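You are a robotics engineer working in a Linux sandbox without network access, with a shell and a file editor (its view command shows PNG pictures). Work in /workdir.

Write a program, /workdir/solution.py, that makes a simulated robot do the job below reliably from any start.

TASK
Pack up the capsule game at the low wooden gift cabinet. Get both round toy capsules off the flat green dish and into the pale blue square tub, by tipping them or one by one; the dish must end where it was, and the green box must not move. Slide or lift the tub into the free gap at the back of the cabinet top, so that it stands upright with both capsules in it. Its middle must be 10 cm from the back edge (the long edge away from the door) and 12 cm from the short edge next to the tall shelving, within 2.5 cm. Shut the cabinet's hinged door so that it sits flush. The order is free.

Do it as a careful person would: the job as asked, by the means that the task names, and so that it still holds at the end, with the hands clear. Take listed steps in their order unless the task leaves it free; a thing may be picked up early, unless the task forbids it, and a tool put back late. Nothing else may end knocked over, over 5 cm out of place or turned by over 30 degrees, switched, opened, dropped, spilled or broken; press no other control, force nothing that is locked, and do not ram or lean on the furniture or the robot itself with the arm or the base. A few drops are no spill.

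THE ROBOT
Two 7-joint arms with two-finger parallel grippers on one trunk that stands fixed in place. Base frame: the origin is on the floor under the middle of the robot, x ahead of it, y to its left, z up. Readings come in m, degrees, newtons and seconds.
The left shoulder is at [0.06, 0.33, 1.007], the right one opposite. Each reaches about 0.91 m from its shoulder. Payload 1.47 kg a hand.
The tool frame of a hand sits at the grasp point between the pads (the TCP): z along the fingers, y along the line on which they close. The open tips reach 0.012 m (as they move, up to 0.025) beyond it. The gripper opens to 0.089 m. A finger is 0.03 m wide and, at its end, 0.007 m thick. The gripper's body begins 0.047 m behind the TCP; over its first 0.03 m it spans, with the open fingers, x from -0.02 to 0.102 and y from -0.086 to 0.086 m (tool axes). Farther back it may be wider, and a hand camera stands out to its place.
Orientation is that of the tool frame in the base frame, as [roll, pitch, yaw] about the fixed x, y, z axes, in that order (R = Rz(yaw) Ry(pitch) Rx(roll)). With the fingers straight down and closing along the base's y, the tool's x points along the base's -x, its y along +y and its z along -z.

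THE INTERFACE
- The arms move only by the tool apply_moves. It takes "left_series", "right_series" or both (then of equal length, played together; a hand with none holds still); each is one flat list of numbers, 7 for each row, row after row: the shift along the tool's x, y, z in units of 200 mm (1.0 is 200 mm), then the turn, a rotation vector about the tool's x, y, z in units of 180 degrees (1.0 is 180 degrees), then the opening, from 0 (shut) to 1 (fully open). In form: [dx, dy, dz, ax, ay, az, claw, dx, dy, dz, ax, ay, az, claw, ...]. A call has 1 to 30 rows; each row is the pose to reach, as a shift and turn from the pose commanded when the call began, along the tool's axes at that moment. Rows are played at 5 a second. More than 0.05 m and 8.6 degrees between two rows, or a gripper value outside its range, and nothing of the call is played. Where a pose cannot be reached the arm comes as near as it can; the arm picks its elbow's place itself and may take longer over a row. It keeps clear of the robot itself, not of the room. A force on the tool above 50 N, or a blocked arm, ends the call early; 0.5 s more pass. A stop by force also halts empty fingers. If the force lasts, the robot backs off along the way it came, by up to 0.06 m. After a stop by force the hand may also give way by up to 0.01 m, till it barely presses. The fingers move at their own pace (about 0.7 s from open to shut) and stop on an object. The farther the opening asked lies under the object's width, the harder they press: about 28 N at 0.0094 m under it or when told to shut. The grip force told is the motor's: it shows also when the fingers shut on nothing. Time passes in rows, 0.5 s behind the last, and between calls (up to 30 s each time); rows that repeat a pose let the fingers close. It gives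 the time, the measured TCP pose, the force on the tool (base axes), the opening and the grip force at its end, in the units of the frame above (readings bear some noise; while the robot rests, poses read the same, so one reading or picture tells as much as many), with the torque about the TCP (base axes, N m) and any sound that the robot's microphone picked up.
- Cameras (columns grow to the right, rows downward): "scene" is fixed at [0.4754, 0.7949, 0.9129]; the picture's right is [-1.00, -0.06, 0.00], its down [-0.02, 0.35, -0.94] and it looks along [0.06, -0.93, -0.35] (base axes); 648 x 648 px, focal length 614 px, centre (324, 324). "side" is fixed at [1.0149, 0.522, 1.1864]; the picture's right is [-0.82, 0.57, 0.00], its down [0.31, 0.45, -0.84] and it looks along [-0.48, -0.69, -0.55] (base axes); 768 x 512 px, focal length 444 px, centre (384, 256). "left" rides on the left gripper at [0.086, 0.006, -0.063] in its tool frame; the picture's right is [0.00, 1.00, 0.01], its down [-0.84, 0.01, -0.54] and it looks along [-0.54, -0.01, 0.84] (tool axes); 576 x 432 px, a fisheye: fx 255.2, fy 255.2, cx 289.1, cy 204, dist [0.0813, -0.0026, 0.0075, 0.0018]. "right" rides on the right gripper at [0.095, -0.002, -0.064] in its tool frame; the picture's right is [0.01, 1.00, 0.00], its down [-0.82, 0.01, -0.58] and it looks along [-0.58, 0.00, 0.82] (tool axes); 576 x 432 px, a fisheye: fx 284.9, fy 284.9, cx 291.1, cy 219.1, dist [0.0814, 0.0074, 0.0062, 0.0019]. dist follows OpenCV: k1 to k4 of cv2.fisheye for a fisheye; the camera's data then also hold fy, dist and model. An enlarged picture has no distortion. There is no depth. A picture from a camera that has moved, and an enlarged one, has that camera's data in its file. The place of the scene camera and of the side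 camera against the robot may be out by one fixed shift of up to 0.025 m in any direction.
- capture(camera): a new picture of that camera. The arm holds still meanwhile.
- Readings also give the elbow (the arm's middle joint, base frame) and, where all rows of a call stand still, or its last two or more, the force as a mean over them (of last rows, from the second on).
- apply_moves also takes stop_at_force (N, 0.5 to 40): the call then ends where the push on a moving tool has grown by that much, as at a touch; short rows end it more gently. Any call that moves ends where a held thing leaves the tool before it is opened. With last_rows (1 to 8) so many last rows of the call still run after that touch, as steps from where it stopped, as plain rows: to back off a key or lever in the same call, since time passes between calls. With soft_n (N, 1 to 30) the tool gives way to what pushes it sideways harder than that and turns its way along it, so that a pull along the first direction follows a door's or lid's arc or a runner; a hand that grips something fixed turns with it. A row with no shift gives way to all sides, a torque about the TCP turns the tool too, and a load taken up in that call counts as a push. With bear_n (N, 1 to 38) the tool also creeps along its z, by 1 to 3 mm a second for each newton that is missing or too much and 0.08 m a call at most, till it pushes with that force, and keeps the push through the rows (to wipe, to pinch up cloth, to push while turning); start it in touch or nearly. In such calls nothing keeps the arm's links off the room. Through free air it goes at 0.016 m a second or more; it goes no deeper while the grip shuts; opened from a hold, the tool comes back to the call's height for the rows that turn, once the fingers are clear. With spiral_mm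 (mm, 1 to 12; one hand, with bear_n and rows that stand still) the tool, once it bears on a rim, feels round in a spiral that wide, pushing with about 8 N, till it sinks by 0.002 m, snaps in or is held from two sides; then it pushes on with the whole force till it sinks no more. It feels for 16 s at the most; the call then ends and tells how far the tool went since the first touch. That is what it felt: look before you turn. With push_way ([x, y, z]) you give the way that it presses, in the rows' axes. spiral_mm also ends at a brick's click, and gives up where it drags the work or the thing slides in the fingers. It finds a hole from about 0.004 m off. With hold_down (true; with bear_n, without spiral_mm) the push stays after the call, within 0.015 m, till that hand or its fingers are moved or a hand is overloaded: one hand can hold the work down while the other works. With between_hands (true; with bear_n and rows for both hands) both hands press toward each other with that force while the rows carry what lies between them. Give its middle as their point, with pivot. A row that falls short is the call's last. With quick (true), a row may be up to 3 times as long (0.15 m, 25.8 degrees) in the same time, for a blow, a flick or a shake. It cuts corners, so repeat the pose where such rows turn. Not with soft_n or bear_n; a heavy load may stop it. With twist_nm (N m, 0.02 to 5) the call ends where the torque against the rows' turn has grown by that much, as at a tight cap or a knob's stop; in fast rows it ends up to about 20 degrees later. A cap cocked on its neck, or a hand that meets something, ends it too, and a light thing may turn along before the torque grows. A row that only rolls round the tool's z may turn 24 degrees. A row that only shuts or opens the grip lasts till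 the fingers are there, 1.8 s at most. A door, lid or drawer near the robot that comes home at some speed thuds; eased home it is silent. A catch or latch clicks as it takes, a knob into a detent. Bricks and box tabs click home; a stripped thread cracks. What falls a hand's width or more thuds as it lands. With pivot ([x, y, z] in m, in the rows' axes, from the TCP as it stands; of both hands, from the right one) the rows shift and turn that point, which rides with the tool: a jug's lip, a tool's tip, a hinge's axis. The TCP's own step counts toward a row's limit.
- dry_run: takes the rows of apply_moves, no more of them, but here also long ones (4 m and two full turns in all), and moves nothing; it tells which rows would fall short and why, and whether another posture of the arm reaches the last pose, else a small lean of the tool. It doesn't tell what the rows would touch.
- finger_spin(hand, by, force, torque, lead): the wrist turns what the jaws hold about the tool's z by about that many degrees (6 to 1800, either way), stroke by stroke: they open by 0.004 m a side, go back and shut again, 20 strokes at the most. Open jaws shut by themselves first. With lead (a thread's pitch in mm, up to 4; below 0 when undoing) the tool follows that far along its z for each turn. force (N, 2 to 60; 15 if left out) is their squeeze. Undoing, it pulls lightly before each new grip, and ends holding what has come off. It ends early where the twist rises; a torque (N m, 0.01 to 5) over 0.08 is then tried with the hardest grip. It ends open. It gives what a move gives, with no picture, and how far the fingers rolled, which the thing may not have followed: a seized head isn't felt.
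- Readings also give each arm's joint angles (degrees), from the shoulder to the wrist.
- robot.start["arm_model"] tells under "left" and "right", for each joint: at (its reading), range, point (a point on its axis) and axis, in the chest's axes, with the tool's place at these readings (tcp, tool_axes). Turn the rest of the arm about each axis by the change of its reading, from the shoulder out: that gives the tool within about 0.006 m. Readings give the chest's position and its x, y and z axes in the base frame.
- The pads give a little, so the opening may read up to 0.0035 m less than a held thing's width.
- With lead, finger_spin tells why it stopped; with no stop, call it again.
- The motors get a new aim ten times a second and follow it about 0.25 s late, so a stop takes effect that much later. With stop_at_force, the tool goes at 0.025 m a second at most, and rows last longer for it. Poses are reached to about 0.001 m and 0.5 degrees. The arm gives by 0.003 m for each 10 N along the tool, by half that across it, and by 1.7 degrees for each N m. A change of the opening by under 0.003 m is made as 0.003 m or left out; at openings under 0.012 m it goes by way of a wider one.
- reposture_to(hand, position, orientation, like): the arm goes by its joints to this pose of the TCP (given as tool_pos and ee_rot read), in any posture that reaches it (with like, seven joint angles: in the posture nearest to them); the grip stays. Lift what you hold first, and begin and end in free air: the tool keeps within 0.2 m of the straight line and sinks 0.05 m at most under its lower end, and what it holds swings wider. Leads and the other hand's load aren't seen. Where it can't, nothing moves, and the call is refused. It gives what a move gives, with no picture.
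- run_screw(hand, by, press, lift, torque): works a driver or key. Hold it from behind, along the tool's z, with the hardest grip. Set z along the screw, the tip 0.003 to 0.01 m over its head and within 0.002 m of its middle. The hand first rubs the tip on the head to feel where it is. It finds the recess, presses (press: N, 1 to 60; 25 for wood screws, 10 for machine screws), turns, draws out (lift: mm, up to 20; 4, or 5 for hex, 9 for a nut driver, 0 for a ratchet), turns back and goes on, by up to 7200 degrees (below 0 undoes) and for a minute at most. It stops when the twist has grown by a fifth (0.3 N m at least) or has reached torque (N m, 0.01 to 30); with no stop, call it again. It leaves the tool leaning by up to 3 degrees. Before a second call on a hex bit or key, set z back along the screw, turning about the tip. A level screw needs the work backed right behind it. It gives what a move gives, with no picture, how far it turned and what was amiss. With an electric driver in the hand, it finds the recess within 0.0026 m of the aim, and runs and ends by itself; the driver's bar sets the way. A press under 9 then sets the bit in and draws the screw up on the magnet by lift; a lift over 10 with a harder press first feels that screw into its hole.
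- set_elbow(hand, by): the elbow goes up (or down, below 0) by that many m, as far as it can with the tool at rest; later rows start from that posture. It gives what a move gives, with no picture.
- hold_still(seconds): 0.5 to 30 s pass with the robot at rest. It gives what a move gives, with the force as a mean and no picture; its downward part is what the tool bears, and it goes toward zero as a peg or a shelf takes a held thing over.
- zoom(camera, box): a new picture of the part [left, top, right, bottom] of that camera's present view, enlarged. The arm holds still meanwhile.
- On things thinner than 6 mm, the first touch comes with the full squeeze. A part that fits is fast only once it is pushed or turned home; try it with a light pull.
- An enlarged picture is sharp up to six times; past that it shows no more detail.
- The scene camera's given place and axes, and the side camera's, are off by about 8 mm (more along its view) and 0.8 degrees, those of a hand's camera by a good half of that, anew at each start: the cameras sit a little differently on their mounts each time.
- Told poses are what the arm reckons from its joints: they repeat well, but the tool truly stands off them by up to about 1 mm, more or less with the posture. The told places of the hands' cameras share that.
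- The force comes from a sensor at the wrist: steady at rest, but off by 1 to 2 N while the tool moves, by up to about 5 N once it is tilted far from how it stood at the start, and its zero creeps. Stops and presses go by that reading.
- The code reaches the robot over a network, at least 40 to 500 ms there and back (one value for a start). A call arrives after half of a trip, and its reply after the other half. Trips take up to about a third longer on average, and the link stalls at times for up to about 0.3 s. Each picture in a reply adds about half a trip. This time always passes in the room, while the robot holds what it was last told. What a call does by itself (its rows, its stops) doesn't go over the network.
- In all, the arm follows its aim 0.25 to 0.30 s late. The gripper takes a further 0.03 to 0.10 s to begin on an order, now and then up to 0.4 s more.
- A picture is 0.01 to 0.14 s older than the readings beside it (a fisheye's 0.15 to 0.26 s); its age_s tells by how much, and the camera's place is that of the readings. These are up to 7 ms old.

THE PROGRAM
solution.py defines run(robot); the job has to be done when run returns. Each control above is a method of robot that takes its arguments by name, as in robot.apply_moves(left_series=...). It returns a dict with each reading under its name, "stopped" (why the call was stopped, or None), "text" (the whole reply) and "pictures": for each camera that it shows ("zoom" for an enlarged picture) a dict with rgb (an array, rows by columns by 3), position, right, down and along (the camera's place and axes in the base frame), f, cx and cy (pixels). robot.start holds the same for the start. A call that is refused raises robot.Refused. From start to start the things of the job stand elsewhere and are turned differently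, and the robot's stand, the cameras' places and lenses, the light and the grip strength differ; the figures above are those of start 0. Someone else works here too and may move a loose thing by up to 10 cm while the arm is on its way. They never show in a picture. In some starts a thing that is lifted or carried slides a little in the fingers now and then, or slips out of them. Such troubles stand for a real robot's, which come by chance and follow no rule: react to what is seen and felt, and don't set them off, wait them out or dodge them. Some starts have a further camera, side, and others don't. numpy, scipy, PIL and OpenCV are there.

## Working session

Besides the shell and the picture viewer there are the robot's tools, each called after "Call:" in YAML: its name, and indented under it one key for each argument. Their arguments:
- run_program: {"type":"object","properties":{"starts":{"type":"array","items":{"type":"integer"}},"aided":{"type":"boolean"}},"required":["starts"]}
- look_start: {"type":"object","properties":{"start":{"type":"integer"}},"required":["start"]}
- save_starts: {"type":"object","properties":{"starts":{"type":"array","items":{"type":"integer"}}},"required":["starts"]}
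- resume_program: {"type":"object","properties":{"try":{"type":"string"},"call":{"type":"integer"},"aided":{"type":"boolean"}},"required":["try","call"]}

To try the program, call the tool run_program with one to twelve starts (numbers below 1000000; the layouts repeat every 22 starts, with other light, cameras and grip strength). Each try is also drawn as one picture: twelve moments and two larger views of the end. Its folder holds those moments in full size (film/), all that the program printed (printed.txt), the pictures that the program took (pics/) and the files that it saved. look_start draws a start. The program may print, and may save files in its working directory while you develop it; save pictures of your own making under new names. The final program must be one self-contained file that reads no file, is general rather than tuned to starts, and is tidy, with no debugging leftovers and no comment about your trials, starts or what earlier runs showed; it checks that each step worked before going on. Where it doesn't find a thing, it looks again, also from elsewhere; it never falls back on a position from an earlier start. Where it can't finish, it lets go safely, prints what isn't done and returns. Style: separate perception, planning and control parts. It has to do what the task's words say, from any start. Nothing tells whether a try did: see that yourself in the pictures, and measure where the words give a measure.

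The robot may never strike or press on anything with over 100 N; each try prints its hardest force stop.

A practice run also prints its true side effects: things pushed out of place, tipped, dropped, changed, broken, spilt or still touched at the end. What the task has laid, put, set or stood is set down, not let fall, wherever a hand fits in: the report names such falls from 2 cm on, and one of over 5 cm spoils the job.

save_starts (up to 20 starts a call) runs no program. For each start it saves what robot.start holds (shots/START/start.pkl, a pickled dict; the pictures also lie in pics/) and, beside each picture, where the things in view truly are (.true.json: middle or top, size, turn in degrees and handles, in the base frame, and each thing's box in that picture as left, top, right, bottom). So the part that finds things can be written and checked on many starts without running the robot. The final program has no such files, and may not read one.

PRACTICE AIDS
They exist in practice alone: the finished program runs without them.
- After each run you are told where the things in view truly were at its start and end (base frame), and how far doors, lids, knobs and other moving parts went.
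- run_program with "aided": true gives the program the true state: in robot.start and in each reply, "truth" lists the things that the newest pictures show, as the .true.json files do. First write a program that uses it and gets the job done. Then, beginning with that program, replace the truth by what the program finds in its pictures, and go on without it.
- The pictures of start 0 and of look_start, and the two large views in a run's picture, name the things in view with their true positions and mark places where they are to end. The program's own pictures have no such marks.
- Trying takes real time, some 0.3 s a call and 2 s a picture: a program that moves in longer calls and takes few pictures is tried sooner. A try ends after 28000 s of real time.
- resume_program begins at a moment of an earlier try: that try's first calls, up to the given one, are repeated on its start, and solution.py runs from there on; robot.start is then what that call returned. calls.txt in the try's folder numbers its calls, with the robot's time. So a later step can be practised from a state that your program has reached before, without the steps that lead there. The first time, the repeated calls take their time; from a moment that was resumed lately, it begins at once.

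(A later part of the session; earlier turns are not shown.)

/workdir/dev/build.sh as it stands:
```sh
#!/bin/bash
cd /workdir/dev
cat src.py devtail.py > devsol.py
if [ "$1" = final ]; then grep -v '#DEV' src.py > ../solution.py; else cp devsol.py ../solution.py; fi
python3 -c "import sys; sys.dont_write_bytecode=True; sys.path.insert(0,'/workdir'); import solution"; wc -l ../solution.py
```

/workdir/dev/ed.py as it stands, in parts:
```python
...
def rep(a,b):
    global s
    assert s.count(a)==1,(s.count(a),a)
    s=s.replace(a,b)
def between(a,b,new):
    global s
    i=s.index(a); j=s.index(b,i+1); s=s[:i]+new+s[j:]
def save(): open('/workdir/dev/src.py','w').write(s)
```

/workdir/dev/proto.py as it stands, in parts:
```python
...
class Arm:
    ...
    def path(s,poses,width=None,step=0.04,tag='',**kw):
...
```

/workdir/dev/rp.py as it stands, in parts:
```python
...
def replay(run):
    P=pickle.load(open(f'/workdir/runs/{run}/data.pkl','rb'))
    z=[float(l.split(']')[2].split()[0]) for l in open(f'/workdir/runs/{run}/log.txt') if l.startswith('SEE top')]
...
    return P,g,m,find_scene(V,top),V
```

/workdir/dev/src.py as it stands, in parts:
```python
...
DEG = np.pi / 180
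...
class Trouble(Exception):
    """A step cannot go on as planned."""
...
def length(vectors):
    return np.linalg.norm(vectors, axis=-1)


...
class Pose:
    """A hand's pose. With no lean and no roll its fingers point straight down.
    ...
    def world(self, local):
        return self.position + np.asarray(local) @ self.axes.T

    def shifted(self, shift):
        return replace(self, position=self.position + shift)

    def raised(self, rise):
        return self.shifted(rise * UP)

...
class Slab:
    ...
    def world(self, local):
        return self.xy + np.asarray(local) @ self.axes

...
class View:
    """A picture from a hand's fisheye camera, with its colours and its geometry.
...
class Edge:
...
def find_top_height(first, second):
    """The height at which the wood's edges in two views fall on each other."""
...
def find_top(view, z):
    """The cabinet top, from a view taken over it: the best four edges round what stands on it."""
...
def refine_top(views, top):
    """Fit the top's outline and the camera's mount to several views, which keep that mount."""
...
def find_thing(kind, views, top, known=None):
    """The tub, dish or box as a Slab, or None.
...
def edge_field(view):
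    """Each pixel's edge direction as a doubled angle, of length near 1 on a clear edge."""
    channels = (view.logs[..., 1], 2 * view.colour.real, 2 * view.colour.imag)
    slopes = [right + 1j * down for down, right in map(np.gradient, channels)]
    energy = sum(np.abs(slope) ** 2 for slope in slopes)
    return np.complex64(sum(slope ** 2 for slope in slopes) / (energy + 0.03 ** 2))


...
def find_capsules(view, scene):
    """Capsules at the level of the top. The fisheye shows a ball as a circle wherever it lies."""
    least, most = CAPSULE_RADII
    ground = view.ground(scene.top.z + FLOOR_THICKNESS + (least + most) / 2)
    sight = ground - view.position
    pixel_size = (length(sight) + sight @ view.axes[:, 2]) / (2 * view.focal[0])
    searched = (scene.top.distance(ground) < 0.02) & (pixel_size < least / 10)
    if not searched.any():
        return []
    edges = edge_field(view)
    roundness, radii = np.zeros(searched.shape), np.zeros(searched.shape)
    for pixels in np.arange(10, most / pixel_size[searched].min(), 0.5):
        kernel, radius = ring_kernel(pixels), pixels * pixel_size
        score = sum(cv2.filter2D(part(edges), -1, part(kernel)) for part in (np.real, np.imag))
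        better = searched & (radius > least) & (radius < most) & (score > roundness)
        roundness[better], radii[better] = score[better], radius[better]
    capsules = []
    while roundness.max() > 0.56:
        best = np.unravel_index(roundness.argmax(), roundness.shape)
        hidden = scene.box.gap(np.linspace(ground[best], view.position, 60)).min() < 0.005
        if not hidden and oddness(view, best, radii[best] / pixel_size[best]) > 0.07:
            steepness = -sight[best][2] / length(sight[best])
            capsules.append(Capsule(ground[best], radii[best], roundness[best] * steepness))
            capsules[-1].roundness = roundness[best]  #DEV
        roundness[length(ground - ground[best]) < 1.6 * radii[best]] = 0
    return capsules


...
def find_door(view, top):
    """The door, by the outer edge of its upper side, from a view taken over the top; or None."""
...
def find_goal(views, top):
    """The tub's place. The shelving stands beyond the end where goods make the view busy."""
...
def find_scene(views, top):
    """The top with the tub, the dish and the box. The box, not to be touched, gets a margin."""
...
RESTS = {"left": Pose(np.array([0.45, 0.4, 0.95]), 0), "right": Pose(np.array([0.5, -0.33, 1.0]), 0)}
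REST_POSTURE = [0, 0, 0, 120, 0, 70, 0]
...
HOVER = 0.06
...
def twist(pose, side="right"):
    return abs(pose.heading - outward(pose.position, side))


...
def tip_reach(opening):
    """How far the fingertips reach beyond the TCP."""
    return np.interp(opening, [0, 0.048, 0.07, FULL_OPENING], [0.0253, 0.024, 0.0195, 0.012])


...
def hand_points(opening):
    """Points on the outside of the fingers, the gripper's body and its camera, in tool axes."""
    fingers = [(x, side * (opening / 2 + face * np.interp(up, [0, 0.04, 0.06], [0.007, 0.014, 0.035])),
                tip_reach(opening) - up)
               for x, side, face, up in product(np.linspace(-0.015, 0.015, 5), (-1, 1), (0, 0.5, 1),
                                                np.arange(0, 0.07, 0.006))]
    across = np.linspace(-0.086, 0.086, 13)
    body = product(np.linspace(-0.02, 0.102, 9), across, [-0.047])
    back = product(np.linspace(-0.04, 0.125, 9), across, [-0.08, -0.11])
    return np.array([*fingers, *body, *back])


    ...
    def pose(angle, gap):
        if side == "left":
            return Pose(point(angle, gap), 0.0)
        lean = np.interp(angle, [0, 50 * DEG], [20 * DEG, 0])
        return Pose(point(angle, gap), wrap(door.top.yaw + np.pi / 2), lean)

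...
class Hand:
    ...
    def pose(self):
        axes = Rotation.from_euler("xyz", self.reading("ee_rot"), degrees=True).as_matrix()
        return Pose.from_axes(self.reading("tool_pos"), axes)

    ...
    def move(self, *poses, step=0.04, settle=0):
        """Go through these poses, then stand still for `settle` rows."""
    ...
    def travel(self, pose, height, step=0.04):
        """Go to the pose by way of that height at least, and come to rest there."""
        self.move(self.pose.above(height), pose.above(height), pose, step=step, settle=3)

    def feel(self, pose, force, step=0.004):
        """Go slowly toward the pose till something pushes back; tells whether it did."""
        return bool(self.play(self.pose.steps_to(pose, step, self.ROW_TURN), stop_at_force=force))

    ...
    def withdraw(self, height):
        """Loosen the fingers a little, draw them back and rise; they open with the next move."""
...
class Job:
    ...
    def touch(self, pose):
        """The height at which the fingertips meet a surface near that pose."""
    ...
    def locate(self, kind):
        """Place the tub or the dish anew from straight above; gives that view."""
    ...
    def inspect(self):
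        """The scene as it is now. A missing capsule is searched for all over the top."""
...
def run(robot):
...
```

```bash
cd /workdir/dev && sed -n 850,1240p src.py; cat ed.py; cat devtail.py
```

```text
    """
    radius = door.top.size[0] - 0.11

    def point(angle, gap):
        xy = door.hinge + radius * door.along(angle) + gap * door.outward(angle)
        return at_height(xy, door.top.z - 0.015)

    angles = np.arange(door.angle, 0, -DEG)
    handover = next((a for a in angles if point(a, 0)[1] < DOOR_HANDOVER_Y), 0.0)
    side = "left" if door.angle - handover > 6 * DEG else "right"
    last = max(handover, 10 * DEG) if side == "left" else min(door.angle, 10 * DEG)

    def pose(angle, gap):
        if side == "left":
            return Pose(point(angle, gap), 0.0)
        lean = np.interp(angle, [0, 50 * DEG], [20 * DEG, 0])
        return Pose(point(angle, gap), wrap(door.top.yaw + np.pi / 2), lean)

    arc = [pose(angle, 0.015) for angle in np.linspace(door.angle, last, 10)]
    home = pose(0.0, 0.0) if side == "right" else None
    return side, pose(door.angle, 0.065), arc, home, pose(last, 0.05)


# =================================================================================================
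# Control
# =================================================================================================

class Hand:
    """One arm with its gripper."""

    ROWS_PER_CALL = 30
    ROW_TURN = 7 * DEG

    def __init__(self, robot, side):
        self.robot, self.side, self.reply = robot, side, robot.start
        self.opening = FULL_OPENING
        self.clicks = 0

    def reading(self, name):
        return np.asarray(self.reply[f"{self.side}_{name}"], float)

    @property
    def pose(self):
        axes = Rotation.from_euler("xyz", self.reading("ee_rot"), degrees=True).as_matrix()
        return Pose.from_axes(self.reading("tool_pos"), axes)

    @property
    def width(self):
        return float(self.reading("gripper_width"))

    def unfold(self):
        """Go to the rest pose in a posture that leaves the wrist free to turn both ways."""
        self.reply = self.robot.reposture_to(hand=self.side, position=RESTS[self.side].position.tolist(),
                                             orientation=[180, 0, 0], like=REST_POSTURE)

    def play(self, poses, **options):
        """Play the poses as rows; tells why that was stopped, or None."""
        for first in range(0, len(poses), self.ROWS_PER_CALL):
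            now = self.pose
            rows = [[*(pose.position - now.position) @ now.axes / 0.2,
                     *Rotation.from_matrix(now.axes.T @ pose.axes).as_rotvec() / np.pi,
                     min(self.opening / FULL_OPENING, 1.0)]
                    for pose in poses[first:first + self.ROWS_PER_CALL]]
            series = {f"{self.side}_series": np.ravel(rows).tolist()}
            self.reply = self.robot.apply_moves(**series, **options)
            self.clicks += "click" in self.reply["text"]
            LOGMOVE(self, poses[min(first + 29, len(poses) - 1)], len(rows), options)  #DEV
            if self.reply["stopped"]:
                break
        return self.reply["stopped"]

    def move(self, *poses, step=0.04, settle=0):
        """Go through these poses, then stand still for `settle` rows."""
        rows = [self.pose]
        for pose in poses:
            rows += rows[-1].steps_to(pose, step, self.ROW_TURN)
        if stopped := self.play(rows[1:] + rows[-1:] * settle):
            raise Trouble(f"the {self.side} arm was stopped: {stopped}")
        if length(self.pose.position - rows[-1].position) > 0.01:
            raise Trouble(f"the {self.side} arm fell short")

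    def travel(self, pose, height, step=0.04):
        """Go to the pose by way of that height at least, and come to rest there."""
        self.move(self.pose.above(height), pose.above(height), pose, step=step, settle=3)

    def feel(self, pose, force, step=0.004):
        """Go slowly toward the pose till something pushes back; tells whether it did."""
        return bool(self.play(self.pose.steps_to(pose, step, self.ROW_TURN), stop_at_force=force))

    def grip(self, opening):
        self.opening = opening
        self.play([self.pose])

    def withdraw(self, height):
        """Loosen the fingers a little, draw them back and rise; they open with the next move."""
        if self.pose.z < height - 0.005:
            self.grip(self.width + 0.01)
            self.move(self.pose.placing(0.03 * UP), step=0.01)
            self.move(self.pose.above(height))
        self.opening = FULL_OPENING


# =================================================================================================
# The job
# =================================================================================================

class Job:
    ROUNDS = 3
    TRIES = 7

    def __init__(self, robot):
        self.robot = robot
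        self.setbacks = (Trouble, robot.Refused)
        self.hands = {side: Hand(robot, side) for side in SHOULDERS}
        self.hand = self.hands["right"]
        self.grey, self.mount = None, np.zeros(6)
        self.scene, self.door, self.height = None, None, 0.0
        self.inspected, self.door_latched, self.door_forces = False, False, [10, 25, 38]
        self.parts = {
            "the tub does not stand at its place": (self.tub_is_placed, self.slide_tub),
            "the capsules are not both in the tub": (self.capsules_are_packed, self.pack_capsule),
            "the door is not shut": (self.door_is_shut, self.push_door),
        }
        self.done = dict.fromkeys(self.parts, False)

    def work(self):
        """Go over the parts of the job till a whole round finds nothing left to do."""
        self.unfold()
        self.survey()
        for _ in range(self.ROUNDS):
            if all([self.pursue(part) for part in self.parts]):
                return

    def pursue(self, part):
        """Check and act in turn till this part holds; tells whether it held at once."""
        check, act = self.parts[part]
        for attempt in range(self.TRIES + 1):
            try:
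                self.done[part] = False
                self.done[part] = check()
                if self.done[part] or attempt == self.TRIES:
                    break
                self.inspected = False
                act()
            except self.setbacks as setback:
                print(f"Setback: {setback}.")
                LOG("SETBACK", str(setback))  #DEV
            self.let_go()
        return attempt == 0

    def let_go(self):
        for hand in self.hands.values():
            hand.withdraw(self.height)

    def finish(self):
        self.let_go()
        self.hand.travel(RESTS["right"], self.height)

    def unfold(self):
        """Either arm may be in the other's way, so a refused one waits its turn."""
        for order in (("left", "right"), ("right", "left")):
            try:
                for side in order:
                    self.hands[side].unfold()
                return
            except self.robot.Refused as refusal:
                print(f"Setback: {refusal}")
        raise Trouble("the arms cannot unfold")

    # Looking

    def picture(self):
        view = View(self.robot.capture(camera="right")["pictures"]["right"], self.grey, self.mount)
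        self.grey = view.grey
        return view

    def look(self, pose):
        self.hand.travel(pose, self.height)
        return self.picture()

    def survey(self):
        for heading in np.array([0, -25, 20, -45]) * DEG:
            try:
                return self.survey_from(heading)
            except self.setbacks as setback:
                print(f"Setback: {setback}.")
                self.let_go()
        raise Trouble("the cabinet could not be surveyed")

    def survey_from(self, heading):
        """Find the cabinet from afar, measure it from above and feel for the height of its top."""
        self.grey, self.mount = None, np.zeros(6)
        views = [self.look(pose) for pose in plan_lookouts(heading)]
        z = found(find_top_height(*views), "cabinet")
        spots = (find_spot(view, kind, z + 0.04) for kind in ("tub", "dish") for view in views)
        spot = found(next((spot for spot in spots if spot is not None), None), "tub")
        views.append(self.look(look_pose(spot, z + 0.4, outward(spot))))
        top = found(find_top(views[-1], z), "cabinet top")
        LOGSLAB("top", top)  #DEV
        views += [self.look(pose) for pose in plan_survey(top)]
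        top, _ = refine_top(views, top)
        LOGSLAB("top", top)  #DEV
        rough = find_scene(views, top)
        self.height = safe_height(rough)
        z = self.touch(plan_touch(rough))
        top, self.mount = refine_top(views, replace(top, z=z))
        self.scene, self.door = find_scene(views, top), Door(top, 90 * DEG)
        self.height = safe_height(self.scene)
        LOG("mount", self.mount * 1e3); LOGSCENE(self.scene)  #DEV

    def touch(self, pose):
        """The height at which the fingertips meet a surface near that pose."""
        self.hand.opening = 0.0
        self.hand.travel(pose.raised(HOVER), self.height)
        if not self.hand.feel(pose.raised(-HOVER), force=4, step=0.003):
            raise Trouble("the cabinet top was not felt")
        z = self.hand.pose.world(hand_points(0))[:, 2].min()
        self.hand.withdraw(self.height)
        return z

    def locate(self, kind):
        """Place the tub or the dish anew from straight above; gives that view."""
        top, known = self.scene.top, getattr(self.scene, kind)
        for spot in [known.xy, *search_spots(top)]:
            for _ in range(2):
                view = self.look(plan_overhead(top, spot))
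                thing = find_thing(kind, [view], top, known)
                if thing is None or top.distance(thing.xy) > 0:
                    break
                if length(thing.xy - spot) < 0.04:
                    setattr(self.scene, kind, thing)
                    return view
                spot = thing.xy
        raise Trouble(f"the {kind} was not found")

    def inspect(self):
        """The scene as it is now. A missing capsule is searched for all over the top."""
        scene = self.scene
        if not self.inspected:
            views = [self.locate("tub"), self.locate("dish")]
            seen = [capsule for view in views for capsule in find_capsules(view, scene)]
            for spot in search_spots(scene.top):
                if len(distinct(seen)) < CAPSULE_COUNT:
                    seen += find_capsules(self.look(plan_overhead(scene.top, spot)), scene)
            scene.capsules, self.inspected = distinct(seen), True
            LOGSCENE(scene, seen)  #DEV
        return scene

    def tub_has_moved(self, in_doubt=False):
        """A close look, from where the hand is, at whether the tub still stands as last seen."""
        tub = find_thing("tub", [self.picture()], self.scene.top, self.scene.tub)
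        LOGSLAB("tub", tub)  #DEV
        return in_doubt if tub is None else length(tub.xy - self.scene.tub.xy) > 0.018

    def capsule_shift(self, capsule):
        """A close look, from where the hand is, at how far off its last place the capsule lies."""
        seen = find_capsules(self.picture(), self.scene)
        LOGCAPS(seen)  #DEV
        for close in seen:
            if close.matches(capsule):
                return close.centre - capsule.centre
        if not all(any(map(close.matches, self.scene.capsules)) for close in seen):
            raise Trouble("the capsule has moved")
        return np.zeros(3)

    # The tub

    def tub_is_placed(self):
        return self.inspect().tub_error < GOAL_TOLERANCE / 2

    def slide_tub(self):
        hand = self.hand
        pinch, *way = plan_tub_slide(self.scene)
        hand.opening = TUB_OPENING
        hand.travel(pinch.raised(HOVER), self.height)
        if self.tub_has_moved():
            raise Trouble("the tub has moved")
        if hand.feel(pinch, force=4):
            raise Trouble("the fingers met something on their way to the tub's wall")
        hand.grip(0.0)
        if not 0.001 < hand.width < 0.012 or self.tub_has_moved():
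            raise Trouble("the fingers missed their place on the tub's wall")
        hand.move(*way, step=0.012)
        self.scene.tub = replace(self.scene.tub, xy=self.scene.goal)
        hand.grip(TUB_OPENING / 2)

    # The capsules

    def capsules_are_packed(self):
        return len(self.inspect().packed) == CAPSULE_COUNT

    def pack_capsule(self):
        scene = self.scene
        capsule = min(scene.loose, key=lambda c: scene.dish.distance(c.centre), default=None)
        pick, held = self.pick(found(capsule, "other capsule"))
        try:
            self.set_in_tub(held)
        except self.setbacks:
            if self.holds_capsule():
                self.hand.travel(pick.raised(0.02), self.height, step=0.02)
                self.hand.feel(pick, force=3)
            raise

    def holds_capsule(self):
        return self.hand.width > CAPSULE_SQUEEZE + 0.002

    def pick(self, capsule):
        """Grip a capsule; gives the hand's pose and the capsule's place in its tool axes."""
        hand, scene = self.hand, self.scene
        pose = plan_pick(scene, capsule)
        held = (capsule.centre - pose.position) @ pose.axes
        plan_place(scene, held)
        hand.travel(pose.raised(HOVER), self.height)
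        pose = pose.shifted(self.capsule_shift(capsule) / 2)
        hand.grip(CAPSULE_OPENING)
        hand.move(pose.raised(0.045))
        if hand.feel(pose, force=4) and hand.pose.z > pose.z + 0.003:
            raise Trouble("the fingers met something on their way round the capsule")
        hand.grip(CAPSULE_SQUEEZE)
        if not self.holds_capsule():
            raise Trouble("the fingers missed the capsule")
        return pose, held

    def set_in_tub(self, held):
        """Lower the held capsule onto the tub's floor, following the tub if that is moved."""
        hand, scene = self.hand, self.scene
        for attempt in range(3):
            place = plan_place(scene, held)
            over = plan_carry(scene, hand.pose, place, held)
            hand.travel(over, over.z, step=0.025)
            if not self.holds_capsule():
                raise Trouble("the capsule slipped out")
            if not self.tub_has_moved(in_doubt=attempt == 0) and self.lower(place):
                return
            self.locate("tub")
        raise Trouble("the capsule could not be set down in the tub")

    def lower(self, place):
        """Feel down to the place, rolling aside a capsule that lies in the way."""
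        hand = self.hand
        hand.move(place.above(hand.pose.z))
        inward = at_height(direction(bearing(self.scene.tub.xy - place.position[:2])), 0)
        for _ in range(3):
            hand.feel(place.raised(-0.003), force=3, step=0.003)
            short = hand.pose.z - place.z
            LOG("short", short)  #DEV
            if short < 0.015 or short > 2 * CAPSULE_RADIUS:
                break
            eased = place.raised(short + 0.002)
            hand.move(eased, eased.shifted(0.022 * inward), eased, step=0.004)
        return short < 0.015

    # The door

    def door_is_shut(self):
        top = self.scene.top
        doors = (find_door(self.look(pose), top) for pose in plan_door_looks(top, self.door.angle))
        self.door = found(next(filter(None, doors), None), "door")
        return self.door.angle < 1.5 * DEG and (self.door_latched or not self.door_forces)

    def push_door(self):
        side, outside, arc, home, away = plan_door_push(self.door)
        hand = self.hands[side]
        if hand is not self.hand:
            self.hand.travel(RESTS["right"], self.height)
        hand.opening, clicks = 0.0, hand.clicks
        hand.travel(outside.raised(0.06), self.height)
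        if hand.feel(outside, force=6):
            raise Trouble("the fingers met something beside the door")
        hand.move(*arc, step=0.02)
        if home:
            hand.feel(home, force=self.door_forces.pop(0) if self.door_forces else 38)
            self.door_latched = hand.clicks > clicks
        hand.move(away, away.above(self.height))
        if hand is not self.hand:
            hand.travel(RESTS[side], self.height)


def run(robot):
    job = Job(robot)
    for step in (job.work, job.finish):
        try:
            step()
        except job.setbacks as setback:
            print(f"Stopped: {setback}.")
    undone = [part for part, done in job.done.items() if not done]
    print(f"Not done: {'; '.join(undone)}." if undone else "Done.")
s=open('/workdir/dev/src.py').read()
def rep(a,b):
    global s
    assert s.count(a)==1,(s.count(a),a)
    s=s.replace(a,b)
def between(a,b,new):
    global s
    i=s.index(a); j=s.index(b,i+1); s=s[:i]+new+s[j:]
def save(): open('/workdir/dev/src.py','w').write(s)


# ---- development logging ----
import time as _time, pickle as _pickle, traceback as _tb
np.set_printoptions(precision=3, suppress=True, linewidth=200)
_L, _T, _P = [], {}, []
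_N = {"top": "gift cabinet top", "tub": "ice tub", "dish": "takings dish", "box": "matcha wafers box"}
def _f(x):
    return str(np.round(x, 4)) if isinstance(x, (float, np.floating, np.ndarray)) else str(x)
def LOG(*a): _L.append(" ".join(map(_f, a)))
def LOGMOVE(h, goal, n, options):
    r = h.reply; p = h.pose
    LOG(" ", r["t"], h.side[0], n, p.position, np.round(p.angles / DEG), "miss", np.round((p.position - goal.position) * 1e3, 1), "F", h.reading("force"), "w", h.width, r[h.side + "_grasp_force"],
        "q", np.round(h.reading("joint angles")), options or "", (r["stopped"] or "")[:120], *[l for l in r["text"].split("\n") if "heard" in l])
def LOGSLAB(kind, s):
    t = _T.get(_N[kind])
    if s is None: return LOG("SEE", kind, "NONE")
    e = ""
    if t:
        c = t.get("centre", t.get("top")); z = t["foot_top_z"][1] if "foot_top_z" in t else c[2]
        sz = np.array(t["size"][:2]) + (0.04 if kind == "top" else 0.016 if kind == "box" else 0); z += 0.008 * (kind == "box")
        e = "ERR " + str(np.round(np.r_[(s.xy - c[:2]) * 1e3, wrap(s.yaw - t["yaw"] * DEG, np.pi / 2) / DEG, (s.size - sz) * 1e3, (s.z - z) * 1e3], 1))
    LOG("SEE", kind, s.xy, round(s.yaw / DEG, 1), s.size, s.z, e)
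def LOGCAPS(cs):
    for c in cs:
        e = ""
        if "caps" in _T: e = "ERR " + str(np.round(min((c.centre - t["centre"] for t in _T["caps"]), key=length) * 1e3, 1))
        LOG("SEE cap", c.centre, c.radius, round(c.roundness, 2), e)
def LOGSCENE(s, seen=None):
    for k in (("top", "tub", "dish", "box") if seen is None else ("tub", "dish")): LOGSLAB(k, getattr(s, k))
    LOGCAPS(seen or []); LOG("goal", s.goal, "off", s.tub_error)
class _Spy:
    def __init__(s, robot): s._r = robot; s.n = 0
    def __getattr__(s, k): return getattr(s._r, k)
    def capture(s, **kw):
        r = s._r.capture(**kw); tr = r.get("truth") or []
        for t in tr: _T[t["name"]] = t
        caps = [t for t in tr if t["name"] == "toy capsule"]
        if caps: _T["caps"] = caps
        LOG("PIC", len(_P), *[t["now"] for t in tr if "now" in t], "cpu %.0f" % _time.process_time()); _P.append((r["pictures"][kw["camera"]], tr))
        return r
_run = run
def run(robot):
    try: _run(_Spy(robot))
    except Exception: LOG(_tb.format_exc()); raise
    finally:
        open("log.txt", "w").write("\n".join(_L) + "\n"); _pickle.dump(_P, open("data.pkl", "wb"))
```

```bash
cd /workdir/dev && cp src.py src_v3.py && cat > e20.py <<'EOF'
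from ed import *
rep('''    channels = (view.logs[..., 1], 2 * view.colour.real, 2 * view.colour.imag)
    slopes = [right + 1j * down for down, right in map(np.gradient, channels)]
    energy = sum(np.abs(slope) ** 2 for slope in slopes)
    return np.complex64(sum(slope ** 2 for slope in slopes) / (energy + 0.03 ** 2))''',
'''    tints = [2 * cv2.GaussianBlur(part(view.colour), (0, 0), 1) for part in (np.real, np.imag)]
    slopes = [right + 1j * down for down, right in map(np.gradient, [view.logs[..., 1], *tints])]
    energy = sum(np.abs(slope) ** 2 for slope in slopes)
    return np.complex64(sum(slope ** 2 for slope in slopes) / (energy + 0.02 ** 2))''')
save()
EOF
python3 e20.py; cat t8.py; cat t7.py; cat rp.py; cat meas.py; ls ../ ; ls ../runs | head -60
```

```text
from rp import *
from multiprocessing import Pool
def mk(sl,sc_,w,eps):
    def edge_field(view):
        bl=lambda x,s: cv2.GaussianBlur(np.float32(x),(0,0),s) if s else x
        channels = (bl(view.logs[..., 1],sl), w * bl(view.colour.real,sc_), w * bl(view.colour.imag,sc_))
        slopes = [right + 1j * down for down, right in map(np.gradient, channels)]
        energy = sum(np.abs(slope) ** 2 for slope in slopes)
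        return np.complex64(sum(slope ** 2 for slope in slopes) / (energy + eps ** 2))
    return edge_field
OPT=[(0,0,2,.03),(0,1,2,.03),(0,1,2,.02),(.7,1.2,3,.025)]
def one(run):
    P,g,m,sc,V=replay(run); n=len(V); rng=np.random.default_rng(0); R=np.zeros((2,len(OPT),3)); R[...,0]=1
    x=np.float32(P[0][0]['rgb']); nz=np.median(np.abs(x-cv2.GaussianBlur(x,(0,0),2))[50:250,100:450],axis=(0,1)).mean()*1.48
    for a,s in enumerate((0,5)):
        for i in (n+1,len(P)-3):
            v=View(dict(P[i][0],rgb=np.clip(P[i][0]['rgb']+rng.normal(0,s,x.shape),0,255)),g,m); T=[t['centre'] for t in P[i][1] if t['name']=='toy capsule']
            for k,o in enumerate(OPT):
                S.edge_field=mk(*o); cs=find_capsules(v,sc); ok=[c for c in cs if length(c.centre-T).min()<0.012]
                R[a,k,0]=min(R[a,k,0],min(c.roundness for c in ok) if len(ok)==2 else 0.5); R[a,k,1]+=len(cs)-len(ok); R[a,k,2]=max([R[a,k,2]]+[length((c.centre-T)[:,:2]).min()*1e3 for c in ok])
    return nz,R
if __name__=='__main__':
    with Pool(2) as p: X=p.map(one,[os.path.basename(d) for d in sorted(glob.glob('/workdir/runs/00[568]*'))])
    print(np.round([x[0] for x in X],1)); R=np.array([x[1] for x in X]); print(R[:,0,0,0].round(2))
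    for k,o in enumerate(OPT): print(o,'min',R[:,:,k,0].min(0),'mean',R[:,:,k,0].mean(0),'false',R[:,:,k,1].sum(0),'err',R[:,:,k,2].max(0))
from rp import *
from multiprocessing import Pool
import traceback
def sat(k): return lambda x: x.mean(2,keepdims=True)+k*(x-x.mean(2,keepdims=True))
rng=np.random.default_rng(0)
F={'none':lambda x:x,'sat.7':sat(.7),'sat1.4':sat(1.4),'dark':lambda x:x*.55,'bright':lambda x:x*1.3,'blur':lambda x:cv2.GaussianBlur(x,(0,0),1.1),'noise':lambda x:x+rng.normal(0,6,x.shape)}
def one(run):
    P=pickle.load(open(f'/workdir/runs/{run}/data.pkl','rb')); n=6 if run<'007' else 7; out=[]
    for name,f in F.items():
        pic=lambda i: dict(P[i][0],rgb=np.uint8(np.clip(f(np.float32(P[i][0]['rgb'])),0,255)))
        T=lambda i,k:[t for t in P[i][1] if t['name']==k]
        try:
            V=[View(pic(0))]; g=V[0].grey; V+=[View(pic(i),g) for i in range(1,n)]
            tt=T(2,'gift cabinet top')[0]; tz=tt['top'][2]
            z=found(find_top_height(*V[:2]),'z'); assert abs(z-tz)<0.03,'z'
            spot=next(s for s in (find_spot(v,k,z+.04) for k in ('tub','dish') for v in V[:2]) if s is not None); assert length(spot-T(2,'ice tub')[0]['centre'][:2])<0.04,'spot'
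            top=found(find_top(V[2],z),'top'); top,_=refine_top(V,top); find_scene(V,top); top,m=refine_top(V,replace(top,z=tz)); sc=find_scene(V,top)
            goal=Slab(np.array(tt['top'][:2]),tt['yaw']*DEG,0,0).world([.18,.06]); assert length(goal-sc.goal)<0.008,'goal %.3f'%length(goal-sc.goal)
            assert abs(sc.tub.z-tz-.07)<0.008 and np.abs(sc.tub.size-.13).max()<0.008,f'tubshape {sc.tub.z-tz:.3f} {sc.tub.size}'
            for i in (n,len(P)-3):
                a,b=View(pic(i),g,m),View(pic(i+1),g,m)
                t=found(find_thing('tub',[a],top,sc.tub if i==n else replace(sc.tub,xy=sc.goal)),'tub2'); e=length(t.xy-T(i,'ice tub')[0]['centre'][:2]); assert e<0.007,'tub %.3f'%e
                found(find_thing('dish',[b],top,sc.dish),'dish2')
                cs=distinct(find_capsules(b if i==n else a,sc)); assert len(cs)==2,'caps%d'%i
                e=max(min(length(c.centre-t['centre']) for t in T(i+(i==n),'toy capsule')) for c in cs); assert e<0.007,'cap %.3f'%e
            assert found(find_door(View(pic(len(P)-1),g,m),top),'door').angle<1.2*DEG,'door'
        except (Trouble,AssertionError) as e: out.append(f'{name}: {e}')
        except Exception: out.append(name+traceback.format_exc()[-300:])
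    v=View(P[n][0],View(P[0][0]).grey); t=T(n,'ice tub')[0]; ins=length(v.ground(t['foot_top_z'][1])[...,:2]-t['centre'][:2])<0.06; c=v.colour[ins]; w=v.colour[v.mask('wood')]
    return run[9:],'tub %.2f %.2f a%.0f max%d wood %.2f a%.0f'%(*np.percentile(abs(c),[5,95]),np.angle(c.mean())/DEG%360,np.percentile(P[n][0]['rgb'][ins],99),np.median(abs(w)),np.angle(w.mean())/DEG),*out
if __name__=='__main__':
    with Pool(2) as p:
        for r in p.imap(one,[os.path.basename(d) for d in sorted(glob.glob(f'/workdir/runs/{sys.argv[1]}*'))]): print(*r,sep=' | ',flush=True)
import pickle,sys,glob,os
from devsol import *
import devsol as S
def replay(run):
    P=pickle.load(open(f'/workdir/runs/{run}/data.pkl','rb'))
    z=[float(l.split(']')[2].split()[0]) for l in open(f'/workdir/runs/{run}/log.txt') if l.startswith('SEE top')]
    V=[View(P[0][0])]; g=V[0].grey; V+=[View(p,g) for p,_ in P[1:(6 if run<"007" else 7)]]
    top=find_top(V[2],z[0]); top,_=refine_top(V,top); top,m=refine_top(V,replace(top,z=z[-1]))
    return P,g,m,find_scene(V,top),V
import sys,numpy as np
for l in sys.stdin:
    s,tx,ty,cx,cy,a=map(float,l.split()); a=np.radians(a); d=np.array([tx-cx,ty-cy])
    u,v=d@[np.cos(a),np.sin(a)],d@[-np.sin(a),np.cos(a)]
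    print('%d: end %.1f back %.1f err %.1f;'%(s,30-100*u,16-100*v,100*np.hypot(u-.18,v-.06)),end=' ')
dev
pics
runs
shots
solution.py
start0
003_start4
004_start0
004_start1
004_start11
004_start15
004_start19
004_start2
004_start20
004_start22
004_start3
004_start5
004_start8
004_start9
005_start0
005_start15
005_start2
006_start100
006_start101
006_start102
006_start103
006_start104
006_start105
006_start106
006_start107
006_start108
006_start109
006_start110
006_start111
007_start200
007_start201
007_start202
007_start203
007_start205
007_start206
007_start207
007_start208
007_start209
007_start213
007_start214
008_start0
008_start15
008_start2
008_start9
```

```bash
cd /workdir/dev && ./build.sh && cat > t9.py <<'EOF'
from rp import *
from multiprocessing import Pool
import inspect
src=inspect.getsource(S.find_capsules).replace('> 0.56','> 0.42'); exec(src,S.__dict__)
def one(run):
    P,g,m,sc,V=replay(run); n=len(V); out=[]
    for i in range(n,len(P)):
        T=[t['centre'] for t in P[i][1] if t['name']=='toy capsule']
        if len(T)<2: continue
        v=View(P[i][0],g,m)
        h=v.position[2]-sc.top.z
        if h>0.305 or max(t[2] for t in T)>sc.top.z+0.04: continue
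        for c in S.find_capsules(v,sc):
            out.append((run[:3]+run[9:],i,round(h,2),round(float(c.roundness),2),round(length(c.centre-T).min()*1e3,1)))
    return out
if __name__=='__main__':
    with Pool(2) as p: X=sum(p.map(one,[os.path.basename(d) for d in sorted(glob.glob('/workdir/runs/00[568]*'))]),[])
    good=[x for x in X if x[4]<12]; bad=[x for x in X if x[4]>=12]
    print(len(good),len(bad)); print(sorted(good,key=lambda x:x[3])[:14]); print(sorted(bad,key=lambda x:-x[3])[:14]); print(sorted(good,key=lambda x:-x[4])[:8])
EOF
time python3 t9.py | sed 's/np.float64//g'
```

```text
1283 ../solution.py
534 30
[('0089', 24, (0.17), 0.47, (5.4)), ('00815', 23, (0.28), 0.49, (3.6)), ('0089', 27, (0.28), 0.49, (1.3)), ('0052', 27, (0.29), 0.5, (8.4)), ('00815', 19, (0.28), 0.5, (2.4)), ('0052', 22, (0.29), 0.51, (8.3)), ('006102', 12, (0.21), 0.52, (3.8)), ('006103', 10, (0.28), 0.52, (5.3)), ('006103', 14, (0.28), 0.52, (4.1)), ('0082', 23, (0.29), 0.52, (2.4)), ('0080', 24, (0.18), 0.53, (6.4)), ('0089', 22, (0.28), 0.54, (4.7)), ('00515', 14, (0.28), 0.55, (4.3)), ('006105', 10, (0.29), 0.55, (5.4))]
[('006105', 8, (0.21), 0.69, (12.3)), ('0089', 28, (0.2), 0.59, (119.9)), ('006107', 13, (0.14), 0.56, (12.8)), ('006108', 8, (0.2), 0.55, (121.1)), ('0052', 8, (0.21), 0.53, (16.0)), ('006103', 6, (0.28), 0.53, (125.2)), ('006103', 8, (0.21), 0.53, (158.9)), ('0082', 24, (0.19), 0.52, (138.0)), ('006102', 12, (0.21), 0.51, (17.5)), ('0082', 24, (0.19), 0.51, (160.5)), ('006106', 12, (0.17), 0.5, (75.1)), ('006108', 9, (0.14), 0.5, (59.1)), ('0089', 27, (0.28), 0.5, (126.5)), ('006104', 11, (0.3), 0.49, (162.5))]
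[('00515', 19, (0.28), 0.65, (11.3)), ('00515', 24, (0.28), 0.65, (11.1)), ('006107', 6, (0.3), 0.7, (10.9)), ('006107', 9, (0.3), 0.67, (10.9)), ('006107', 10, (0.3), 0.69, (10.5)), ('006105', 8, (0.21), 0.62, (10.3)), ('0080', 14, (0.15), 0.59, (9.7)), ('006107', 14, (0.3), 0.79, (9.4))]
real	3m0.750s
user	5m46.512s
sys	0m2.019s
```

```bash
cd /workdir/dev && cat > e21.py <<'EOF'
from ed import *
rep("while roundness.max() > 0.56:","while roundness.max() > 0.62:")
rep('''    ROUNDS = 3
    TRIES = 7
''','''    ROUNDS = 3
    TRIES = 7
''')
rep('''    ROW_TURN = 7 * DEG

''','''    ROW_TURN = 7 * DEG
    TOUCH_FORCE = 4

''')
rep("def feel(self, pose, force, step=0.004):","def feel(self, pose, force=TOUCH_FORCE, step=0.004):")
between('    def touch(self, pose):','    def locate(','''    def touch(self, pose):
        """The height at which the fingertips meet a surface near that pose, felt twice alike."""
        hand, last = self.hand, np.inf
        hand.opening = 0.0
        hand.travel(pose.raised(HOVER), self.height)
        for _ in range(6):
            if not hand.feel(pose.raised(-HOVER), step=0.003):
                break
            z = hand.pose.world(hand_points(0))[:, 2].min()
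            if abs(z - last) < 0.003:
                hand.withdraw(self.height)
                return (z + last) / 2
            last = z
            hand.move(hand.pose.raised(0.015))
        raise Trouble("the cabinet top was not felt")

''')
rep("if hand.feel(pinch, force=4):","if hand.feel(pinch):")
rep("self.hand.feel(pick, force=3)","self.hand.feel(pick)")
rep("if hand.feel(pose, force=4) and","if hand.feel(pose) and")
rep("hand.feel(place.raised(-0.003), force=3, step=0.003)","hand.feel(place.raised(-0.003), step=0.003)")
save()
EOF
python3 e21.py && ./build.sh; grep -v '#DEV' src.py | awk 'length>100{print NR": "length": "$0}'; grep -h -B1 -A1 "short" ../runs/007_start20[0-3]/log.txt | cut -c1-260 | head -30
```

```text
1290 ../solution.py
615: 101: RESTS = {"left": Pose(np.array([0.45, 0.4, 0.95]), 0), "right": Pose(np.array([0.5, -0.33, 1.0]), 0)}
667: 103:     fingers = [(x, side * (opening / 2 + face * np.interp(up, [0, 0.04, 0.06], [0.007, 0.014, 0.035])),
690: 101:     return next(filter(reachable, (pose.shifted(d * inward) for d in np.arange(0, 0.3, 0.01))), pose)
786: 102:     """The hand's pose round a capsule: deep where the fingers have room, else over the dish's rim."""
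797: 101:                     options.append((min(room, 0.008) - 0.01 * pose.lean - 0.001 * twist(pose), pose))
900: 105:         self.reply = self.robot.reposture_to(hand=self.side, position=RESTS[self.side].position.tolist(),
  127.4 r 1 [ 0.688 -0.502  0.662] [-46.  -0.  -0.] miss [0.8 0.2 3. ] F [ 0.3  0.1 -0.1] w 0.0477 27.2 q [  6.  67. -32.  73.  38.  51.  12.] {'stop_at_force': 3} stopped in row 1 (right hand): the force on the tool changed by as much as was asked; the comman
short 0.0
  128.7 r 1 [ 0.689 -0.502  0.662] [-46.  -0.  -0.] miss [ 0.2  0.1 -0.1] F [0.2 0.2 0. ] w 0.0579 0.0 q [  6.  67. -32.  73.  38.  51.  12.]  
--
  186.7 r 30 [ 0.723 -0.54   0.662] [-46.  -0.   0.] miss [ 0.7 -0.6  3.2] F [0.3 0.3 0.3] w 0.0477 26.8 q [ -1.  78. -36.  51.  42.  61.  14.] {'stop_at_force': 3} stopped in row 30 (right hand): the force on the tool changed by as much as was asked; the comm
short 0.0002
  188.0 r 1 [ 0.722 -0.539  0.662] [-46.  -0.   0.] miss [-1.1  0.9 -0.1] F [0.2 0.3 0. ] w 0.0579 0.1 q [ -1.  78. -36.  52.  42.  61.  13.]  
--
  121.8 r 1 [ 0.729 -0.45   0.66 ] [-42.   0.  -0.] miss [0.1 0.3 3.1] F [-0.7 -0.1  0.7] w 0.0456 16.4 q [  6.  72. -28.  60.  32.  55.  18.] {'stop_at_force': 3} stopped in row 1 (right hand): the force on the tool changed by as much as was asked; the comman
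short 0.0001
  122.8 r 1 [ 0.729 -0.45   0.66 ] [-42.   0.  -0.] miss [-0.1  0.  -0.1] F [-0.2 -0.1  0. ] w 0.0552 0.0 q [  6.  72. -28.  60.  32.  55.  18.]  
--
  157.0 r 30 [ 0.765 -0.483  0.66 ] [-42.   9.   0.] miss [ 0.4 -0.9  3.5] F [-0.1 -0.2  0.4] w 0.0477 21.8 q [  4.  77. -30.  54.  32.  48.  19.] {'stop_at_force': 3} stopped in row 30 (right hand): the force on the tool changed by as much as was asked; the c
short 0.0005
  158.1 r 1 [ 0.765 -0.483  0.66 ] [-42.   9.   0.] miss [-0.1  0.  -0.1] F [ 0.  -0.3  0. ] w 0.0571 0.1 q [  4.  77. -30.  54.  32.  48.  19.]  
--
  105.1 r 1 [ 0.711 -0.542  0.662] [-42.   0.   0.] miss [ 0.8 -0.5  2.1] F [0.1 0.4 0.2] w 0.0476 27.6 q [ -6.  72. -21.  59.  25.  54.  13.] {'stop_at_force': 3} stopped in row 1 (right hand): the force on the tool changed by as much as was asked; the comman
short -0.0009
  106.1 r 1 [ 0.71  -0.542  0.662] [-42.   0.   0.] miss [-1.   0.3  0. ] F [-0.1 -0.1  0. ] w 0.058 0.0 q [ -6.  71. -21.  59.  25.  54.  13.]  
--
  139.1 r 1 [ 0.746 -0.572  0.669] [-41.   9.   0.] miss [-0.   1.5  3.6] F [0.1 0.2 0.5] w 0.0476 27.9 q [ -6.  76. -25.  53.  27.  48.  13.] {'stop_at_force': 3} stopped in row 1 (right hand): the force on the tool changed by as much as was asked; the comman
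short 0.0006
  140.1 r 1 [ 0.746 -0.573  0.669] [-41.   9.   0.] miss [-0.1 -0.1 -0.2] F [0.1 0.  0.3] w 0.058 0.1 q [ -6.  76. -25.  53.  27.  48.  13.]  
--
  106.8 r 30 [ 0.755 -0.423  0.661] [-40.   3.  -0.] miss [ 0.1 -0.5  3.9] F [ 0.6 -0.4  0.2] w 0.0476 23.6 q [  6.  75. -26.  54.  29.  53.  22.] {'stop_at_force': 3} stopped in row 30 (right hand): the force on the tool changed by as much as was asked; the c
short 0.0009
  107.8 r 1 [ 0.755 -0.423  0.661] [-40.   3.  -0.] miss [0.  0.1 0. ] F [ 0.5 -0.1  0.1] w 0.058 0.2 q [  6.  75. -26.  54.  29.  53.  22.]  
--
  144.1 r 1 [ 0.794 -0.455  0.666] [-40.  15.   0.] miss [0.3 0.1 4.2] F [ 0.2 -0.4  0.8] w 0.0472 22.2 q [  7.  79. -30.  52.  29.  43.  24.] {'stop_at_force': 3} stopped in row 1 (right hand): the force on the tool changed by as much as was asked; the comman
short 0.0012
```

View /workdir/start0/pics/000_side.png

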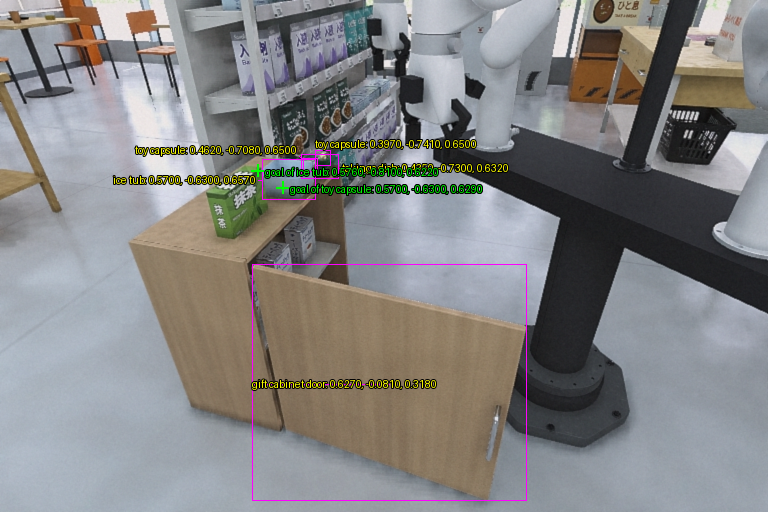

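```bash
cd /workdir/dev && cat > e22.py <<'EOF'
from ed import *
rep('''RESTS = {"left": Pose(np.array([0.45, 0.4, 0.95]), 0), "right": Pose(np.array([0.5, -0.33, 1.0]), 0)}''',
'''RESTS = {"left": Pose(np.array([0.45, 0.4, 0.95]), 0),
         "right": Pose(np.array([0.5, -0.33, 1.0]), 0)}''')
between("    fingers = [(x, side * (opening","    across = np.linspace",'''    ups = np.arange(0, 0.07, 0.006)
    sections = zip(tip_reach(opening) - ups, np.interp(ups, [0, 0.04, 0.06], [0.007, 0.014, 0.035]))
    fingers = [(x, side * (opening / 2 + face * thickness), z) for x, side, face, (z, thickness)
               in product(np.linspace(-0.015, 0.015, 5), (-1, 1), (0, 0.5, 1), sections)]
''')
rep('''    return next(filter(reachable, (pose.shifted(d * inward) for d in np.arange(0, 0.3, 0.01))), pose)''',
'''    nearer = (pose.shifted(shift * inward) for shift in np.arange(0, 0.3, 0.01))
    return next(filter(reachable, nearer), pose)''')
rep('''"""The hand's pose round a capsule: deep where the fingers have room, else over the dish's rim."""''',
'''"""The pose round a capsule: deep where the fingers have room, else above the dish's rim."""''')
rep('''                    options.append((min(room, 0.008) - 0.01 * pose.lean - 0.001 * twist(pose), pose))''',
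'''                    merit = min(room, 0.008) - 0.01 * pose.lean - 0.001 * twist(pose)
                    options.append((merit, pose))''')
rep('''        self.reply = self.robot.reposture_to(hand=self.side, position=RESTS[self.side].position.tolist(),
                                             orientation=[180, 0, 0], like=REST_POSTURE)''',
'''        position = RESTS[self.side].position.tolist()
        self.reply = self.robot.reposture_to(hand=self.side, position=position,
                                             orientation=[180, 0, 0], like=REST_POSTURE)''')
save()
EOF
python3 e22.py && ./build.sh; grep -v '#DEV' src.py | awk 'length>100{print NR": "length": "$0}'
cat > t10.py <<'EOF'
from rp import *
import traceback, warnings
P,g,m,sc,V=replay('006_start100'); rng=np.random.default_rng(0)
base=P[8][0]; sh=base['rgb'].shape
imgs={'black':np.zeros(sh),'grey':np.full(sh,128.),'noise':rng.uniform(0,255,sh),'wood':np.zeros(sh)+[170,135,100],'tub':np.zeros(sh)+[150,180,195],'green':np.zeros(sh)+[60,130,40],'flip':base['rgb'][::-1],'half':np.where(np.arange(sh[1])[None,:,None]<290,base['rgb'],0),'floor':P[0][0]['rgb'][::-1,::-1]}
for name,im in imgs.items():
    a=View(dict(P[6][0],rgb=np.uint8(im)),g,m); b=View(dict(P[3][0],rgb=np.uint8(im)),g,m)
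    fs={'h':lambda:find_top_height(a,b),'top':lambda:find_top(a,sc.top.z),'ref':lambda:refine_top([a,b],sc.top),'scene':lambda:find_scene([a,b],sc.top),'tub':lambda:find_thing('tub',[a],sc.top,sc.tub),'caps':lambda:find_capsules(a,sc),'door':lambda:find_door(a,sc.top),'goal':lambda:find_goal([a,b],sc.top)}
    o=[]
    for k,f in fs.items():
        try: r=f(); o.append(k+':'+('-' if r is None or (isinstance(r,list) and not r) else 'y'))
        except Trouble: o.append(k+':T')
        except Exception: o.append(k+':'+traceback.format_exc()[-250:])
    print(name,*o)
EOF
python3 t10.py
```

```text
1294 ../solution.py
black h:- top:- ref:y scene:T tub:- caps:- door:- goal:y
grey h:- top:- ref:y scene:T tub:- caps:- door:- goal:y
noise h:- top:- ref:y scene:T tub:- caps:- door:- goal:y
wood h:- top:- ref:y scene:T tub:- caps:- door:- goal:y
tub h:- top:- ref:y scene:T tub:- caps:- door:- goal:y
green h:- top:- ref:y scene:T tub:- caps:- door:- goal:y
flip h:y top:- ref:y scene:T tub:y caps:y door:- goal:y
half h:- top:- ref:y scene:T tub:- caps:- door:- goal:y
floor h:- top:y ref:y scene:T tub:y caps:- door:- goal:y/workdir/dev/devsol.py:342: RuntimeWarning: Mean of empty slice.
  if kind == "box" or wood[around].mean() > 0.15:
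numpy/_core/_methods.py:144: RuntimeWarning: invalid value encountered in scalar divide
  ret = ret.dtype.type(ret / rcount)
```

```bash
cd /workdir/dev && python3 - <<'EOF'
from ed import *
rep("wood[around].mean() > 0.15:","wood[around].sum() > 0.15 * around.sum():")
save()
EOF
./build.sh
```

```text
1294 ../solution.py
```

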